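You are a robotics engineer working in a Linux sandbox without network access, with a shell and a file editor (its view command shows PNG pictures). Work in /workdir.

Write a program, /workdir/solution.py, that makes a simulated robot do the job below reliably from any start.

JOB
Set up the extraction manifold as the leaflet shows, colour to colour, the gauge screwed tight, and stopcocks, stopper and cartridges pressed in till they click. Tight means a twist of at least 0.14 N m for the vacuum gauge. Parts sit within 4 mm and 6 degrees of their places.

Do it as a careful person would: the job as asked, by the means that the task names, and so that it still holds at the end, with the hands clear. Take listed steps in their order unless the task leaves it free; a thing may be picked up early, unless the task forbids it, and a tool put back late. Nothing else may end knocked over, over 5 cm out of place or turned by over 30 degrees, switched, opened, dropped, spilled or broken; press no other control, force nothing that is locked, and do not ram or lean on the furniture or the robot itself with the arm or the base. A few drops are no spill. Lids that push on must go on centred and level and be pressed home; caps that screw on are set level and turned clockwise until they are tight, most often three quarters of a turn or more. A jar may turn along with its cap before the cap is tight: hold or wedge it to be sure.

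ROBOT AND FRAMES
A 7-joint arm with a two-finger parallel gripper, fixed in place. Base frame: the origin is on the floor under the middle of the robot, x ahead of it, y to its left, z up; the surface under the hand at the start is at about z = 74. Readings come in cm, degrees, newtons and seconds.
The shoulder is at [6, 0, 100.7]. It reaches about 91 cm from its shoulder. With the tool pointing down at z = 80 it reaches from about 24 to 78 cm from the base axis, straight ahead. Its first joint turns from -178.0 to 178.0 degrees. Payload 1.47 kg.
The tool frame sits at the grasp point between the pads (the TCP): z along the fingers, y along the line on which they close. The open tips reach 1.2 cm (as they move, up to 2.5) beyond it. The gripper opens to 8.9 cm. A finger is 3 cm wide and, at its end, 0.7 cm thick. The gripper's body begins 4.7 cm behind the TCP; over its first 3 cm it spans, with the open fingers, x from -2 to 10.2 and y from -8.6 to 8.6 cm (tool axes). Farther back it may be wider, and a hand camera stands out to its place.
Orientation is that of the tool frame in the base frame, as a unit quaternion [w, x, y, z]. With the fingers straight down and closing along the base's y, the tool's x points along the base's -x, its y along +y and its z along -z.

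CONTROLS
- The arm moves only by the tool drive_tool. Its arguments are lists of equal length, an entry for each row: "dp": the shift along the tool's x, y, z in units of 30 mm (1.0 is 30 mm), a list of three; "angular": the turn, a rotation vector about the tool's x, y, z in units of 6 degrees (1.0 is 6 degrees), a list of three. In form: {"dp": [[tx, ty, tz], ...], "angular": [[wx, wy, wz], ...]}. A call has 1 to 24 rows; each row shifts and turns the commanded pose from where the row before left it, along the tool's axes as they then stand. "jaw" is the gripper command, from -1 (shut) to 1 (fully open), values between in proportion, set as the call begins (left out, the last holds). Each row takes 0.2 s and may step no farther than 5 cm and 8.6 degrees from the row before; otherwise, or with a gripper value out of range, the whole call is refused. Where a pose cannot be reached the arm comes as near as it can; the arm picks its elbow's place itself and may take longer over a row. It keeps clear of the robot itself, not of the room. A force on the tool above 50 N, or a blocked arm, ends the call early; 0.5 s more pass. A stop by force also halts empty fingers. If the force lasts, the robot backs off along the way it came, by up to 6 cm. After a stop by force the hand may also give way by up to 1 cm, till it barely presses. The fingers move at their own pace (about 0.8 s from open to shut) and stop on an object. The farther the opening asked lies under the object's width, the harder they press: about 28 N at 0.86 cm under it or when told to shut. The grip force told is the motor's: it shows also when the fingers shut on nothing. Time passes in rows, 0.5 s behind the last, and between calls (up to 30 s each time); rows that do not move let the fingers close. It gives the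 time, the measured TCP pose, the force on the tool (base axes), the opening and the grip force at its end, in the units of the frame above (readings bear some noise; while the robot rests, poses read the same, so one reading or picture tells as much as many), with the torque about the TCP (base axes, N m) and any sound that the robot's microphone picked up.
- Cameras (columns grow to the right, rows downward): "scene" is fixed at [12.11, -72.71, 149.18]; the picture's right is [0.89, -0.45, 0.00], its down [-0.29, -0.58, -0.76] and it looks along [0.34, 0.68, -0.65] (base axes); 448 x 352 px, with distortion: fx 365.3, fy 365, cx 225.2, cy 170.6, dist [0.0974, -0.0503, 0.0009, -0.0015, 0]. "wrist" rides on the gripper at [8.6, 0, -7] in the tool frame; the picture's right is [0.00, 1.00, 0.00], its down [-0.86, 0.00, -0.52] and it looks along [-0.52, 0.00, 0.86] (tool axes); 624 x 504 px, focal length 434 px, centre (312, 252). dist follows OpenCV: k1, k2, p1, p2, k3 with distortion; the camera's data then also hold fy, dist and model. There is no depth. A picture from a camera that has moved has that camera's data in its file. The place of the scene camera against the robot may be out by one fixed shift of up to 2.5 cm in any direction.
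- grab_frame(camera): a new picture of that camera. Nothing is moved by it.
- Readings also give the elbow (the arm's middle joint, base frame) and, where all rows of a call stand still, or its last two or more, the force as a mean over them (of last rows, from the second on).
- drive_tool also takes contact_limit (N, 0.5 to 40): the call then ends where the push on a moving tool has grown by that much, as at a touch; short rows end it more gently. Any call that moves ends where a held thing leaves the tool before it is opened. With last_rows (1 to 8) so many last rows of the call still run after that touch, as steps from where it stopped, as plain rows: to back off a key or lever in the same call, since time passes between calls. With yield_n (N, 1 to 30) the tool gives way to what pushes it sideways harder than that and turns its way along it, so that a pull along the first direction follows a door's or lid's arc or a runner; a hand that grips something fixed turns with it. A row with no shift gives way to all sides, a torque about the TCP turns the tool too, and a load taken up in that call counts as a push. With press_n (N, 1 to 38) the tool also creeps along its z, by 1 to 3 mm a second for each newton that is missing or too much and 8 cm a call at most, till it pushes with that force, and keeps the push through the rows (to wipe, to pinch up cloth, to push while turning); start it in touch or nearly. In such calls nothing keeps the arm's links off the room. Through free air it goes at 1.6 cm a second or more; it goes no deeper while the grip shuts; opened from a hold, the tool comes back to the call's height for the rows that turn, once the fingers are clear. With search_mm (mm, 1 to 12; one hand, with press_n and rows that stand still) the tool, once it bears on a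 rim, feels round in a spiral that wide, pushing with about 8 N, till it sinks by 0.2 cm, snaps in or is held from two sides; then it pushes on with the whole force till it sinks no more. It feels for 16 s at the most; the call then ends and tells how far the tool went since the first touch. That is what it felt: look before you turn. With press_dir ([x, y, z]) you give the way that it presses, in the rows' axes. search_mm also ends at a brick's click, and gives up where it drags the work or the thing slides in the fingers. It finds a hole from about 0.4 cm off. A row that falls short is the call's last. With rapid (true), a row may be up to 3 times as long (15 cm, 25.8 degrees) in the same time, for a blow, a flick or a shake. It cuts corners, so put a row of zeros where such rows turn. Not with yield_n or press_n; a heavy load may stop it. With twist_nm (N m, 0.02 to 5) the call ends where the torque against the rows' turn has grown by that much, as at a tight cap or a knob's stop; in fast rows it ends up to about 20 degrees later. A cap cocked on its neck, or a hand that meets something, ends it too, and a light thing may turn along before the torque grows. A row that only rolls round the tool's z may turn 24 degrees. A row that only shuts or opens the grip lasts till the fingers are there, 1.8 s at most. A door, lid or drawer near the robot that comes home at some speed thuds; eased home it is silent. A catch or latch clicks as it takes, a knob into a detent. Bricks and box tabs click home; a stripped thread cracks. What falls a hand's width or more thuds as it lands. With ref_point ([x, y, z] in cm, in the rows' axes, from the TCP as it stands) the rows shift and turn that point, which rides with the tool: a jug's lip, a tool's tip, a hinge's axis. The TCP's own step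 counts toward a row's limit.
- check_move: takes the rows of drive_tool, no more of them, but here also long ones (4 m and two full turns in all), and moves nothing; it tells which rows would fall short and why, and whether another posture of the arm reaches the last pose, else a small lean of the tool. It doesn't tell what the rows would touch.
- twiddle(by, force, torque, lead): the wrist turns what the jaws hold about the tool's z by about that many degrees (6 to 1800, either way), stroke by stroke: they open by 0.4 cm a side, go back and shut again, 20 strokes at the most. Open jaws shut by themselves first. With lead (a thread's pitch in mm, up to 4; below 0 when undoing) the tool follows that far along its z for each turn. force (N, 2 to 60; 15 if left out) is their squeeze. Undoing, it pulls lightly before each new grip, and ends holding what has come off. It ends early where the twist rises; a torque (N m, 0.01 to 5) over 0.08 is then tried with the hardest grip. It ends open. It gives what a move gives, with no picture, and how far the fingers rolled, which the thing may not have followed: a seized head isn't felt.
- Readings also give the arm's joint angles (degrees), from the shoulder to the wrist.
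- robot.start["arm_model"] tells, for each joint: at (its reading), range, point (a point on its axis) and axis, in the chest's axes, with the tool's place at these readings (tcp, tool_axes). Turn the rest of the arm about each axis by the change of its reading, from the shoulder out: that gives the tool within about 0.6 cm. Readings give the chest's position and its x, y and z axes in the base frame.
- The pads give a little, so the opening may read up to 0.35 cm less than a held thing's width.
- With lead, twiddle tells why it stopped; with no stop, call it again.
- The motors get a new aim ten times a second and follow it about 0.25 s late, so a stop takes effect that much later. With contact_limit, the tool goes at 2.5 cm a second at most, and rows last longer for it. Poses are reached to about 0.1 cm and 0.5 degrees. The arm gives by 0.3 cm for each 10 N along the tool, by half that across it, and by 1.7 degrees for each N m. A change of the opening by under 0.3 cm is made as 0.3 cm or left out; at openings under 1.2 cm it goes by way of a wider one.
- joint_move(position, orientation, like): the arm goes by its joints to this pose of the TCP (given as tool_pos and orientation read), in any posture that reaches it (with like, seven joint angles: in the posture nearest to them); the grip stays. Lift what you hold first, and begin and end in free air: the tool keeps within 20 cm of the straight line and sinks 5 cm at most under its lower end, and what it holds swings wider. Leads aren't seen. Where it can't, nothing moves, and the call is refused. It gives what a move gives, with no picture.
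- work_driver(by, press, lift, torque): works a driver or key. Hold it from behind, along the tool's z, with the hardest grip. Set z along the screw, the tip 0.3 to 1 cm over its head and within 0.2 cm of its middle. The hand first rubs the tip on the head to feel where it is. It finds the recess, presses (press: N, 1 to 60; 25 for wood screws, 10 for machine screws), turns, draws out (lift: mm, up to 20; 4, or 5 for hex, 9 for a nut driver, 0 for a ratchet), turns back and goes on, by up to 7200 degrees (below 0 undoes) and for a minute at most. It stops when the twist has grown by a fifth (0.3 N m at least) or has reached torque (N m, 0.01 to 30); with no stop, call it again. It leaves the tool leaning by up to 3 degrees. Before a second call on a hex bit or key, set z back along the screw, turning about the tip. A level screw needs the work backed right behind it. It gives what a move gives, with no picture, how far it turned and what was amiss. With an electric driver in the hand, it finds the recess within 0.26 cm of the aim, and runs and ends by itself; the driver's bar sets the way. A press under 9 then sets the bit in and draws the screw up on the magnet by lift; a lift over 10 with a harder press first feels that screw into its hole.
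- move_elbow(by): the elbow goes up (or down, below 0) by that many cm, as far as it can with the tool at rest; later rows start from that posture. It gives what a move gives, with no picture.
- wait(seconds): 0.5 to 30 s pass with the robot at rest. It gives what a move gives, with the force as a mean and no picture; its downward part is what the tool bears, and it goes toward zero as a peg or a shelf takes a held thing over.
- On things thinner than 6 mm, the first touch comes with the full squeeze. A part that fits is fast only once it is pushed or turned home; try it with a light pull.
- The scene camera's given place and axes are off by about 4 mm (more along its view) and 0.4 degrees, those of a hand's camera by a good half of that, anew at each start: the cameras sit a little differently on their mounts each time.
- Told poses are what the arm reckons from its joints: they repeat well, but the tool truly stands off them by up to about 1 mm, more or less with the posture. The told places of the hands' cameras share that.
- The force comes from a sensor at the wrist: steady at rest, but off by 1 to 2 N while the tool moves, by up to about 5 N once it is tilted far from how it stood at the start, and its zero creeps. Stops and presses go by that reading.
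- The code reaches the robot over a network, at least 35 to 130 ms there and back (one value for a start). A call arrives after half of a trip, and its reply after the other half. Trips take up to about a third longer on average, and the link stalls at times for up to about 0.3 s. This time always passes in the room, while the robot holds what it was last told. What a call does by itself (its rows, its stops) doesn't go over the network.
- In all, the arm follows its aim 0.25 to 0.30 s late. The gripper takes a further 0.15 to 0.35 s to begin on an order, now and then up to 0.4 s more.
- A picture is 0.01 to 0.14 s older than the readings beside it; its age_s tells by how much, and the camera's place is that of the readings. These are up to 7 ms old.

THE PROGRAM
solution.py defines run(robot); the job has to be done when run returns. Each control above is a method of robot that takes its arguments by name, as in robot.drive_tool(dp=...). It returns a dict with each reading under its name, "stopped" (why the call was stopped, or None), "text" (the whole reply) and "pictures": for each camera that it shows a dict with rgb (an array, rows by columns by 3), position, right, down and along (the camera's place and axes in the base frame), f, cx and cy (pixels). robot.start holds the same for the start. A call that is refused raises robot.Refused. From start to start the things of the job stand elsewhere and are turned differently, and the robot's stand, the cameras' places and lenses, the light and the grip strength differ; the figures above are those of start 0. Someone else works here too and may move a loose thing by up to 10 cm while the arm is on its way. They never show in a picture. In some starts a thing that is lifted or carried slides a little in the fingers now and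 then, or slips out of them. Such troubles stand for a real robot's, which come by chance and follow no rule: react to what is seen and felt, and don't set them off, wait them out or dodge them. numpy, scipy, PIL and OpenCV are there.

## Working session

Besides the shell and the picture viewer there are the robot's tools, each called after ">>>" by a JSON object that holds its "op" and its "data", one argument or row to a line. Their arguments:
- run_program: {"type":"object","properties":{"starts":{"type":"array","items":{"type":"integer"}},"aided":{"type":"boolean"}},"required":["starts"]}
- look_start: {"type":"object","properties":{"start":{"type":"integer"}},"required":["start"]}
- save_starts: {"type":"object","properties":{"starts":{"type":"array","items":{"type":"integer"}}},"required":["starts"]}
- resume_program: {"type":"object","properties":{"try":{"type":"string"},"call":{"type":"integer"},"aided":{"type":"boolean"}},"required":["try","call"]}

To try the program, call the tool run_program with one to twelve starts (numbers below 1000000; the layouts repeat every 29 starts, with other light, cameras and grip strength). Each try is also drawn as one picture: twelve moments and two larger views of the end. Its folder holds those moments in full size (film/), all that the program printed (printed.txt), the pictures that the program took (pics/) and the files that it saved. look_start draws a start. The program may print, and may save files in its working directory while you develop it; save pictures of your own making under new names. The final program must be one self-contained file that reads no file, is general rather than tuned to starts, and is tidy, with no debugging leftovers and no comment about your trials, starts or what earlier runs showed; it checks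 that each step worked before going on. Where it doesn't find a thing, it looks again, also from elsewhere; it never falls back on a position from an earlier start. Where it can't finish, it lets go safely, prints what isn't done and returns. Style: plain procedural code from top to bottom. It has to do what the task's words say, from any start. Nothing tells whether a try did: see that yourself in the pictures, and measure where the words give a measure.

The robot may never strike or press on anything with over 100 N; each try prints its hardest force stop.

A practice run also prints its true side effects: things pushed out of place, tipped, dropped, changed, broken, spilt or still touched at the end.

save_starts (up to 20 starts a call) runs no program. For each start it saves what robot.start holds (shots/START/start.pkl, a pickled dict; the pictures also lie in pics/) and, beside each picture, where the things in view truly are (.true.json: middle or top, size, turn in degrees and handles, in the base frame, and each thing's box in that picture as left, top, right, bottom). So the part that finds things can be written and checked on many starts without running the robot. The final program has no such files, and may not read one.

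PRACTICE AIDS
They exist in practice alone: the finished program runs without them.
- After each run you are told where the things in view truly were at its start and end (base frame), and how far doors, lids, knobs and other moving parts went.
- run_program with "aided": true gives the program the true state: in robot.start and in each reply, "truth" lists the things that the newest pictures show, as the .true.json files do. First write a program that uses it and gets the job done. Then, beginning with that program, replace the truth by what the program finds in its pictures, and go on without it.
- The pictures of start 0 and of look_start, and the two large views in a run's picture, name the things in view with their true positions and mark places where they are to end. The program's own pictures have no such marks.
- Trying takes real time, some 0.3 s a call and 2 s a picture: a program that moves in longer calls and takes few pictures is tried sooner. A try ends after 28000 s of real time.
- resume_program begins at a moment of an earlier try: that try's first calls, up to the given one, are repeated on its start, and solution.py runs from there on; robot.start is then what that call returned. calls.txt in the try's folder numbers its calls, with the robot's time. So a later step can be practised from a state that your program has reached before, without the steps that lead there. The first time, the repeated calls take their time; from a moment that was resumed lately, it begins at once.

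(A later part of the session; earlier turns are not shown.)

```bash
cd /workdir; wc -l src/*.py; cat src/a_base.py src/b_things.py
```

```text
  178 src/a_base.py
  304 src/b_things.py
  462 src/c_vision.py
  201 src/d_motion.py
  198 src/e_looking.py
  168 src/f_planning.py
  271 src/g_handling.py
   78 src/h_steps.py
 1860 total
"""Set up the extraction manifold: gauge, rack, tubes, lid, stopper, stopcocks, cartridges.

Lengths are in cm, angles in degrees, poses are 4x4 matrices in the base frame.
"""
import itertools
import pickle, time  #DBG

import cv2
import numpy as np
from scipy.ndimage import gaussian_filter1d, map_coordinates

TABLE = 74.0
MAST = np.array([-12.0, 16.0])    # the post on the robot's own stand
X, Y, Z = np.eye(3)

STATE = {}    # the robot, its last reading, what it holds, the camera's corrections
ARM = {}      # the arm's model, its ease (at 0 it may fold up tightly) and the berth that the fingers keep
THINGS = {}   # name -> pose, as last seen
ON = {}       # name -> the thing that it stands in or on, unless that is the table
DONE = set()  # names of the parts that are in their final places


# ---------------------------------------------------------------- geometry

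def unit(v):
    return v / np.maximum(np.linalg.norm(v, axis=-1, keepdims=True), 1e-9)


def way(angle):
    """Level unit vector that points along this heading."""
    return np.array([np.cos(np.radians(angle)), np.sin(np.radians(angle)), 0.0])


def heading(v):
    return np.degrees(np.arctan2(v[1], v[0]))


def wrap(angle):
    return (angle + 180.0) % 360.0 - 180.0


def frame(rotation=np.eye(3), origin=(0, 0, 0)):
    pose = np.eye(4)
    pose[:3, :3], pose[:3, 3] = rotation, origin
    return pose


def turn(axis, angle):
    return frame(cv2.Rodrigues(np.radians(angle) * np.asarray(axis, float))[0])


def shift(v):
    return frame(origin=v)


def inverse(pose):
    return frame(pose[:3, :3].T, -pose[:3, :3].T @ pose[:3, 3])


def apply(pose, points):
    return np.asarray(points, float) @ pose[:3, :3].T + pose[:3, 3]


def turn_between(a, b):
    """Rotation vector from pose a to pose b, in a's axes and in degrees."""
    return np.degrees(cv2.Rodrigues(a[:3, :3].T @ b[:3, :3])[0].ravel())


def apart(a, b):
    return np.linalg.norm(a[:3, 3] - b[:3, 3])


def level(origin, angle):
    """Upright pose whose x axis points along this heading."""
    return shift(origin) @ turn(Z, angle)


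def turned(pose, pivot, angle):
    """The pose turned about the vertical through a point of its own."""
    point = apply(pose, pivot)
    return level(point, angle) @ shift(-point) @ pose


def hand(angle, pitch=0.0, roll=0.0):
    """Tool orientation: camera side along this heading; pitch leans the fingers that way."""
    return turn(Z, angle) @ turn(X, 180 + roll) @ turn(Y, pitch)


def bearing(point):
    """Heading and distance of a point from the arm's first axis."""
    v = point[:2] - ARM["points"][0, :2]
    return heading(v), np.hypot(*v)


# ---------------------------------------------------------------- kinematics

def load_arm(start):
    model = start["arm_model"]
    chest = frame(np.array(start["chest axes"]).T, start["chest position"])
    axes = unit(np.array(model["axis"]) @ chest[:3, :3].T)
    cross = np.array([np.cross(np.eye(3), axis) for axis in axes])
    ARM.update(zero=np.radians(model["at"]), limits=np.radians(model["range"]),
               points=apply(chest, model["point"]), axes=axes, cross=cross, cross2=cross @ cross,
               tool=chest @ frame(np.array(model["tool_axes"]).T, model["tcp"]), ease=1, berth=0.15)


def forward(joints):
    """Tool pose, and a point on and the direction of each joint's axis."""
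    change = (joints - ARM["zero"])[:, None, None]
    turns = np.eye(3) + np.sin(change) * ARM["cross"] + (1 - np.cos(change)) * ARM["cross2"]
    rotation, offset = np.eye(3), np.zeros(3)
    points, axes = np.empty((7, 3)), np.empty((7, 3))
    for i in range(7):
        points[i] = rotation @ ARM["points"][i] + offset
        axes[i] = rotation @ ARM["axes"][i]
        rotation = rotation @ turns[i]
        offset = points[i] - rotation @ ARM["points"][i]
    return frame(rotation, offset) @ ARM["tool"], points, axes


def mast_room(joints):
    """The room that elbow and forearm leave round the mast."""
    points = forward(joints)[1]
    return np.min(np.linalg.norm(np.linspace(points[3], points[5], 6)[:, :2] - MAST, axis=1) - (15, 12, 12, 12, 12, 12))


def solve(pose, joints):
    """Joint angles near these that reach the pose with the elbow up, or None."""
    margin = np.radians([8, 8, 8, 5, 4 + 8 * ARM["ease"], 8, 3 + 15 * ARM["ease"]])
    low, high = ARM["limits"][:, 0] + margin, ARM["limits"][:, 1] - margin
    low[3], high[0] = np.radians([6 + 18 * ARM["ease"], 100])
    for i in range(36):
        tool, points, axes = forward(joints)
        error = np.r_[(pose[:3, 3] - tool[:3, 3]) / 30,
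                      cv2.Rodrigues(pose[:3, :3] @ tool[:3, :3].T)[0].ravel()]
        jacobian = np.vstack([np.cross(axes, tool[:3, 3] - points).T / 30, axes.T])
        back = jacobian.T @ np.linalg.inv(jacobian @ jacobian.T + 1e-4 * np.eye(6))
        pull = np.zeros(7)
        pull[2] = -0.7 * joints[2] * (i < 24)
        step = back @ (error - jacobian @ pull) + pull
        if np.abs(step).max() < 4e-3:
            break
        joints = np.clip(joints + step * min(1.0, 0.5 / np.abs(step).max()), low, high)
    return joints if np.linalg.norm(error) < 5e-3 and abs(joints[2]) < 0.5 and mast_room(joints) > 0 else None


def posture(pose):
    """The plain elbow-up posture for a pose, or None where it is out of reach."""
    wrist = apply(pose, [0, 0, -25])
    nearest = 15 + 6 * ARM["ease"]
    if not 1.2 * nearest < np.linalg.norm(wrist - ARM["points"][1]) < 74 or bearing(wrist)[1] < nearest:
        return None
    angle = bearing(wrist)[0]
    roll = wrap(angle - heading(pose[:3, 0] + pose[:3, 2] * pose[2, 0]))
    found = [solve(pose, np.radians([angle, 10, 0, 85, 0, 70, np.clip(roll, -150, 150)]))]
    if pose[:3, 2] @ way(angle) > 0.2:
        found.append(solve(pose, np.radians([angle, 30, 0, 120, 0, -50, np.clip(roll, -90, 90)])))
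        if abs(roll) > 90 and ARM["ease"] <= 0:
            found += [solve(pose, np.radians([angle, 0, 0, 150, twist, 30, 0])) for twist in (-150, 150)]
    found = [joints for joints in found if joints is not None]
    return min(found, key=lambda joints: abs(joints[4]) + 0.6 * abs(joints[6]), default=None)


def tool_pose():
    w, *v = unit(np.array(STATE["reading"]["orientation"], float))
    cross = np.cross(np.eye(3), v)
    return frame(np.eye(3) + 2 * w * cross + 2 * cross @ cross, STATE["reading"]["tool_pos"])


def joint_angles():
    return np.radians(STATE["reading"]["joint angles"])


def quaternion(pose):
    vector = cv2.Rodrigues(pose[:3, :3].copy())[0].ravel()
    half = np.linalg.norm(vector) / 2
    return [float(np.cos(half))] + (unit(vector) * np.sin(half)).tolist()



# ---------------------------------------------------------------- the things
# Things that stand have their origin on the table, x toward the gauge's end and y to the back.
# Small parts have it in the middle of their top, with z up and x toward a stopcock's handle.

HUES = {"red": 4, "yellow": 42, "green": 135, "blue": 226, "purple": 274}
PLACES = {"red": -8.5, "yellow": -5.5, "green": -2.5, "blue": 2.5, "purple": 5.5, "black": 8.5}
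GAUGE_PORT = np.array([17.23, 0.0, 7.85])
HOLES = {"tube stand": (3.4 * np.arange(-2, 3), 4.0, 0.9),          # places along x, height, radius
         "cartridge stand": (3.6 * np.arange(-2, 3), 3.5, 0.875),
         "stopcock stand": (3.2 * np.arange(-2.5, 3), 1.6, 0.28),
         "gauge stand": (np.zeros(1), 1.9, 0.55)}
PARTS = {"stopcock": (0.6, 3.0, 3.8), "stopper": (0.6, 1.9, 2.7),    # radius, body's length, whole length
         "cartridge": (0.78, 6.4, 7.4), "tube": (0.8, 9.0, 10.0), "gauge": (2.05, 2.65, 4.8)}
LYING = {"stopcock": (0.6, 0), "stopper": (0.6, 0), "cartridge": (1.05, 2.7),    # the top's height, the axis' dip
         "tube": (0.8, 0), "gauge": (2.05, 0)}
SEATS = {  # (part, base): how high the part's origin sits over the base's, and how deep the part goes in
    ("brass", "tank"): (0, 0), ("gauge", "brass"): (11.6, 1.05), ("gauge", "gauge stand"): (5.6, 1.1),
    ("rack", "tank"): (0.8, 12.0), ("lid", "tank"): (10.0, 2.8),
    ("tube", "rack"): (10.5, 5.7), ("tube", "tube stand"): (10.5, 3.5),
    ("stopper", "lid"): (6.9, 0.8), ("cartridge", "stopcock"): (6.6, 0.8),
    ("stopcock", "lid"): (8.0, 0.8), ("stopcock", "stopcock stand"): (4.58, 0.8)}
BOXES = {  # x from, x to, y from, y to, z from, z to
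    "tank": [(-11.7, 11.7, -4.75, 4.75, 0, 0.8),
             (-11.7, 11.7, -4.75, -4.15, 0, 12.8), (-11.7, 11.7, 4.15, 4.75, 0, 12.8),
             (-11.7, -11.1, -4.75, 4.75, 0, 12.8), (11.1, 11.7, -4.75, 4.75, 0, 12.8)],
    "brass": [(16.25, 18.2, -0.98, 0.98, 4.4, 7.85), (11.7, 17, -0.7, 0.7, 5.1, 6.5), (16.8, 17.7, 0, 4.1, 5.2, 6.2)],
    "table's end": [(0, 50, -30, 99, 0, 24)],
    "rack": [(-10.8, 10.8, -3.8, 3.8, 0, 6.2), (-0.6, 0.6, -2, 2, 6.2, 11.3)],
    "lid": [(-12.25, 12.25, -5.25, 5.25, 0, 4), (-9.2, 9.2, -0.65, 0.65, 4, 5),
            (-0.6, 0.6, -2.2, 2.2, 4, 6.6)],
    "leaflet": [(-21, 21, 2.4 * i, 19.3, 0, 6.7 * (i + 1)) for i in range(4)],
    "tube stand": [(-9.3, 9.3, -2.5, 2.5, 0, 4)],
    "cartridge stand": [(-9.9, 9.9, -2.7, 2.7, 0, 3.5)],
    "stopcock stand": [(-10.9, 10.9, -2.9, 2.9, 0, 1.6)],
    "gauge stand": [(-2.85, 2.85, -2.85, 2.85, 0, 1.9)],
    "stopcock": [(-0.6, 0.6, -0.6, 0.6, -3.8, 0), (-0.8, 1.2, -0.35, 0.35, -2.5, -0.9)],
    "stopper": [(-0.6, 0.6, -0.6, 0.6, -2.7, 0)],
    "cartridge": [(-0.8, 0.8, -0.8, 0.8, -7.4, 0), (-1.05, 1.05, -1.05, 1.05, -0.25, 0)],
    "tube": [(-0.8, 0.8, -0.8, 0.8, -10, 0)],
    "gauge": [(-2.05, 2.05, -2.05, 2.05, -2.65, 0), (-0.7, 0.7, -0.7, 0.7, -4.8, -2.65)]}
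MOVED = 13.0    # how far from its last place a loose thing is looked for
LIGHT = np.ones(3) / 3
ACROSS = np.array([[0, 0, -1.0], [1, 0, 0], [0, -1, 0]])    # a lying part's axes, its tip along x


def kind_of(name):
    first, _, rest = name.partition(" ")
    return rest if first in HUES else name


def colour_of(name):
    first = name.split()[0]
    return first if first in HUES else "black"


def tint(colour):
    """Weights on red, green and blue that answer to this colour and not to grey."""
    if colour == "black":
        return -LIGHT
    rgb = cv2.cvtColor(np.float32([[[HUES[colour], 1, 1]]]), cv2.COLOR_HSV2RGB)[0, 0]
    return unit(rgb - rgb.mean())


def spots(xs, ys, zs):
    return np.array(list(itertools.product(np.atleast_1d(xs), np.atleast_1d(ys), np.atleast_1d(zs))), float)


def corners(box):
    return spots(box[:2], box[2:4], box[4:])


def circle(x, z, radius, count=8):
    return np.array([way(angle) * radius + (x, 0, z) for angle in np.arange(count) * 360 / count])


def lying(pose):
    return abs(pose[2, 2]) < 0.7


def site(pose):
    """The level frame at a thing's origin; where it lies, x points to its tip."""
    return level(pose[:3, 3], heading(-pose[:3, 2] if lying(pose) else pose[:3, 0]))


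def floors(point=None):
    """The heights of the table and of the flat tops on which a part may lie; or of those under this point."""
    tops = [(THINGS[name], BOXES[name][0]) for name in ("lid", "rack", *HOLES) if name in THINGS]
    return [TABLE] + [pose[2, 3] + box[5] for pose, box in tops
                      if point is None or (np.abs(apply(inverse(pose), point)[:2]) < box[1:4:2]).all()]


def laid(kind):
    """A lying part's pose over its floor, the tip along x."""
    return shift(Z * LYING[kind][0]) @ turn(Y, LYING[kind][1]) @ frame(ACROSS)


def home_of(name):
    """The thing on which a part belongs in the end."""
    return {"gauge": "brass", "rack": "tank", "lid": "tank", "tube": "rack", "stopper": "lid", "stopcock": "lid",
            "cartridge": f"{colour_of(name)} stopcock"}[kind_of(name)]


def sockets_for(name):
    """The things in which a part can sit."""
    return [base for base, pose in THINGS.items() if (kind_of(name), kind_of(base)) in SEATS and not lying(pose)]


def at_rest(name, pose):
    """The nearest pose in which a thing can truly rest: level, and at the height of what bears it."""
    kind, own = kind_of(name), np.eye(4)
    heights = [TABLE + (PARTS[kind][2] if kind in PARTS else 0)]
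    heights += [THINGS[base][2, 3] + SEATS[kind, kind_of(base)][0] for base in sockets_for(name)]
    if kind in PARTS and lying(pose):
        own, heights = laid(kind) @ turn(Z, heading((inverse(site(pose) @ laid(kind)) @ pose)[:3, 0])), floors()
    floor = min(heights, key=lambda height: abs(height + own[2, 3] - pose[2, 3]))
    return shift(Z * (floor - pose[2, 3])) @ site(pose) @ own


def seats(name, base):
    """The poses in which a part can sit in this base, in the base's frame."""
    kind = kind_of(name)
    if base in HOLES:
        taken = [(inverse(THINGS[base]) @ THINGS[rider])[0, 3] for rider in riders_of(base) if rider != name]
        places = [x for x in HOLES[base][0] if all(abs(x - other) > 1 for other in taken)]
    elif base in ("rack", "lid"):
        places = [PLACES[colour_of(name)]]
    else:
        places = [GAUGE_PORT[0] * (base == "brass")]
    spins = [0] if base == "tank" else [-90] if (kind, base) == ("stopcock", "lid") else range(0, 360, 15)
    return [level((x, 0, SEATS[kind, kind_of(base)][0]), spin) for x in places for spin in spins]


def is_home(name):
    """Whether a part, as last seen, sits in its place."""
    base = home_of(name)
    return ON.get(name) == base and apart(THINGS[base] @ seats(name, base)[0], THINGS[name]) < 0.4


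def mark_fallen(name, into_seat):
    """Note where a lost thing is to be looked for first: in a seat right under it, or on the floor there."""
    kind, pose = kind_of(name), THINGS[name]
    ON.pop(name, None)
    DONE.discard(name)
    for base in sockets_for(name) * into_seat:
        for seat in seats(name, base):
            if np.linalg.norm((THINGS[base] @ seat - pose)[:2, 3]) < 1.2:
                ON[name], THINGS[name] = base, level((THINGS[base] @ seat)[:3, 3], heading(pose[:3, 0]))
                return
    place = level((*pose[:2, 3], max(floors(pose[:3, 3])) if kind in PARTS else TABLE), heading(site(pose)[:3, 0]))
    THINGS[name] = place @ laid(kind) if kind in PARTS else place


def middle(name):
    return apply(THINGS[name], corners(BOXES[kind_of(name)][0]).mean(0))


def riders_of(name):
    return [one for rider, base in ON.items() if base == name for one in [rider] + riders_of(rider)]


def bases_of(name):
    return [ON[name]] + bases_of(ON[name]) if name in ON else []


def move_to(name, pose):
    """Note a thing's new pose; what stands on it goes along."""
    for rider in [rider for rider, base in ON.items() if base == name]:
        move_to(rider, pose @ inverse(THINGS[name]) @ THINGS[rider])
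    THINGS[name] = pose


def beside(xs, inner, outer, z):
    """Pairs of points on both sides of a strip along x: those on it, and those off it."""
    return spots(xs, [-inner, inner], z), spots(xs, [-outer, outer], z)


def templates(name):
    """The ways a thing may look on the table, as (seed, tests, own pose in the template's frame).

    A seed is (layer, smallest and largest area of a blob in it, where that blob may be, leeway).
    A test is (colour, points on it), (colour, points on it, False) for points off it,
    or ("light", lighter points, darker points, ratio).
    """
    kind, colour = kind_of(name), colour_of(name)
    if kind == "stopcock":
        return [((colour, 1.5, 6.5, (0, 0, 0.6), 0.4),
                 [(colour, np.r_[spots([-1.25, -0.9], [-0.3, 0, 0.3], 0.7), spots([0, 1.25], [-0.35, 0.35], 0.7)]),
                  (colour, np.r_[spots([-2.1, 2.1], [-0.4, 0.4], 0.6), spots([-1, 0, 1], [-1.1, 1.1], 0.6)], False),
                  ("light", spots([2.0, 2.0, 2.0], 0, 0.6), spots(2.0, [-0.7, 0.7, 0.9], 0.6), 1.25),
                  ("light", spots([1.9, 2.1], 0, 0.6), spots([-2.0, -2.3], 0, 0.6), 1.2),
                  ("plain", np.r_[spots([-2.3, 2.9], [-0.5, 0.5], 0.6), spots([-1.4, 1.9], [-1.1, 1.1], 0.6)])],
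                 shift(-1.5 * X) @ laid(kind))]
    if kind == "cartridge":
        return [((colour, 1.5, 6.5, (0, 0, 1.0), 0.4),
                 [(colour, spots([-0.65, 0, 0.65], [-0.4, 0, 0.4], 1.2)),
                  (colour, np.r_[spots([-1.7, 1.7, 3.5], 0, 1.2), spots(0, [-1.4, 1.4], 0.9)], False),
                  ("light", *beside([3.0, 3.8], 0.35, 1.4, 0.9), 1.35),
                  ("light", *beside([-1.7], 0.3, 1.7, 1.1), 1.15),
                  ("light", spots(3.7, [-0.3, 0.3], 0.9), spots(-3.3, [-0.3, 0.3], 0.9), 1.35)],
                 shift(-2.0 * X) @ laid(kind))]
    if kind == "tube":
        return [((colour, 2.0, 7.0, (0, 0, 0.8), 0.4),
                 [(colour, spots([-0.8, 0, 0.8], [-0.4, 0, 0.4], 1.1)),
                  (colour, np.r_[spots([-1.8, 1.8], [-0.4, 0.4], 1.0), spots([-0.7, 0.7], [-1.3, 1.3], 0.8)], False)],
                 shift(-2.05 * X) @ laid(kind))]
    if kind == "stopper":
        return [(("dark", 1.4, 5.0, (0.1, 0, 0.6), 0.4),
                 [("light", *beside([-0.6, 0, 0.6], 0.3, 1.2, 0.6)[::-1], 1.8),
                  ("light", spots([-1.6, 1.5, 1.5], 0, 0.6) + spots(0, [0, -0.7, 0.7], 0),
                   spots([-0.6, 0.6, 0.6], 0, 0.6), 1.8),
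                  ("light", spots(1.45, [-0.65, 0.65], 0.6), spots(1.45, [0, 0], 0.6), 1.4),
                  ("plain", circle(0.2, 0.6, 2.0, 16))],
                 shift(-0.95 * X) @ laid(kind))]
    if kind == "gauge":
        return [(("white", 6.0, 14.0, (0, 0, 4.8), 0.4),
                 [("light", circle(0, 4.8, 1.25, 16), circle(0, 4.8, 2.02, 16), 1.7),
                  ("light", circle(0, 4.8, 1.25, 16), circle(0, 4.8, 2.8, 16), 1.25)],
                 shift((0, 0, 4.8))),
                (("yellow", 1.2, 5.0, (3.5, 0, 2.05), 0.6),
                 [("yellow", np.r_[spots(3.2, [-0.55, 0, 0.55], 2.3), spots([4.0, 4.5], 0, 2.1)]),
                  ("yellow", np.r_[spots([1.2, 5.7], 0, 2.05), spots(4.6, [-1.1, 1.1], 2.05)], False),
                  ("light", *beside([1.0, 1.6, 2.2], 1.6, 3.2, 2.05)[::-1], 1.3),
                  ("light", spots(0.3, [-0.6, 0, 0.6], 4.0), spots(1.4, [-0.6, 0, 0.6], 4.0), 1.3)],
                 laid(kind))]
    if kind == "tank":
        return [(("yellow", 4.0, 25.0, (16.0, 0.5, 6.0), 1.2),
                 [("yellow", spots([13, 14, 15, 16], 0, 5.8)),
                  ("yellow", spots(17.23, [1.6, 2.4, 3.2], 5.7)),
                  ("yellow", np.r_[spots([14, 15], [-1.1, 1.1], 5.8), spots([16.2, 18.3], 3.2, 5.7)], False),
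                  ("yellow", circle(17.23, 7.85, 0.72)),
                  ("light", circle(17.23, 7.85, 0.72), circle(17.23, 7.85, 0.2), 1.3)],
                 np.eye(4))]
    if kind in ("rack", "lid"):
        _, length, _, width, _, z = BOXES[kind][0]
        last, plate = circle(8.5, z, 1.15), circle(8.5, z, 1.7)
        return [(("red", 1.5, 7.0, (-8.5, 0, z), 0.5),
                 [(ring, circle(PLACES[ring], z, 1.12, 12)) for ring in ("purple", "yellow", "red")]
                 + [("light", *beside(np.linspace(-9, 9, 5), width - 1.2, width + 2.5, z), 1.2),
                    ("light", plate, last, 2.0) if kind == "lid" else ("light", last, plate * 1.0, 0.6)],
                 np.eye(4))]
    places, z, radius = HOLES[kind]
    _, length, _, width, _, _ = BOXES[kind][0]
    holes = spots(places, [0, 0], z)
    sunk = ("light", spots(places, [-radius - 0.6, radius + 0.6], z), holes, 1.5)
    top = spots(np.linspace(0.6 - length, length - 0.6, 7), [0.6 - width, width - 0.6], z)
    around = spots(np.linspace(-length, length, 7), [-width - 0.7, width + 0.7], z)
    ends = spots([-length - 0.8, length + 0.8], [-1.5, 0, 1.5], z)
    if kind == "cartridge stand":
        return [(("dark", 1.0, 4.0, (0, 0, z), 0.3),
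                 [sunk, ("light", spots([-7.2, 7.2], 1.6, z), spots([-7.2, 7.2], 0, z), 1.5), ("blue", top)],
                 np.eye(4))]
    if kind == "stopcock stand":
        return [(("dark", 0.08, 0.7, (1.6, 0, z), 0.15),
                 [sunk, ("light", spots([-8, 8], 0.9, z), spots([-8, 8], 0, z), 1.5),
                  ("light", spots(places + 1.0, 0, z), spots(places, 0, z), 1.5), ("blue", top, False)],
                 np.eye(4))]
    if kind == "gauge stand":
        inside = np.r_[spots([-2.2, 2.2], [-2, 0, 2], z), spots([-2, 0, 2], [-2.2, 2.2], z)]
        outside = np.r_[spots([-4.3, 4.3], [-2, 0, 2], z), spots([-2, 0, 2], [-4.3, 4.3], z)]
        return [(("dark", 0.5, 1.6, (0, 0, z), 0.2),
                 [("light", circle(0, z, 1.0), circle(0, z, 0.3), 1.6), ("light", outside, inside, 1.15),
                  ("blue", inside, False)], np.eye(4))]
    return [(("blue", 50.0, 260.0, (0, 0, z - 0.7), 2.0),
             [("blue", top), ("blue", np.r_[around, ends], False)], np.eye(4))]


def edges(name):
    """A thing's visible edges, as (form, place, sizes, weights that read higher on the inner side)."""
    kind, paint, here = kind_of(name), tint(colour_of(name)), np.eye(4)
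    if kind == "stopcock":
        return [("rod", here, (-3.02, 0, 0.61), paint), ("pin", here, (-3.8, -3.1, 0.2), LIGHT),
                ("ring", here, (0.3,), -paint),
                ("rod", shift((0, 0, -1.95)) @ turn(Y, -90), (0.55, 0.78, 0.34), LIGHT - paint / 2),
                ("rod", shift((1.08, 0, 0)), (-2.52, -0.91, 0.15), LIGHT - paint / 2)]
    if kind == "stopper":
        return [("rod", here, (-1.89, 0, 0.6), paint), ("pin", here, (-2.7, -2.0, 0.19), paint)]
    if kind == "cartridge":
        return [("sleeve", here, (-2.98, -1.01, 0.79), paint), ("sides", here, (-6.1, -3.3, 0.785), LIGHT),
                ("pin", here, (-7.4, -6.7, 0.2), LIGHT)]
    if kind == "tube":
        return [("sleeve", here, (-3.18, -0.92, 0.82), paint - 0.7 * LIGHT * (colour_of(name) != "yellow"))]
    if kind == "gauge":
        return [("ring", here, (1.89,), LIGHT), ("sleeve", here, (-2.6, -0.66, 2.12), -LIGHT),
                ("rod", here, (-4.8, -3.8, 0.45), tint("yellow")), ("sides", here, (-3.6, -2.8, 0.82), tint("yellow"))]
    if kind == "brass":
        return [("ring", shift(GAUGE_PORT), (0.5,), -LIGHT),
                ("sides", shift(GAUGE_PORT), (-3.1, -0.1, 0.98), tint("yellow")),
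                ("sides", shift((0, 0, 5.8)) @ turn(Y, 90), (12.8, 15.8, 0.57), tint("yellow")),
                ("sides", shift((GAUGE_PORT[0], 0, 5.7)) @ turn(X, -90), (1.3, 3.8, 0.38), tint("yellow"))]
    if kind == "tank":
        return edges("brass") + [("plate", shift((0, 0, 12.77)), (11.69, 4.72), -LIGHT)]
    _, length, _, width, _, z = BOXES[kind][0]
    if kind == "rack":
        return [("ring", shift((PLACES[ring], 0, z)), (radius,), sign * tint(ring))
                for ring in HUES for radius, sign in ((1.39, 1), (0.875, -1))]
    if kind == "lid":
        return ([("ring", shift((x, 0, z)), (1.32,), tint(ring)) for ring, x in PLACES.items()]
                + [("ring", shift((x, 0, 5.0)), (0.21,), -LIGHT) for x in PLACES.values()])
    if kind == "tube stand":
        return [("plate", shift((0, 0, z)), (length, width), tint("blue"))]
    places, _, radius = HOLES[kind]
    return [("ring", shift((x, 0, z - 0.07)), (radius,), -LIGHT) for x in places]
```

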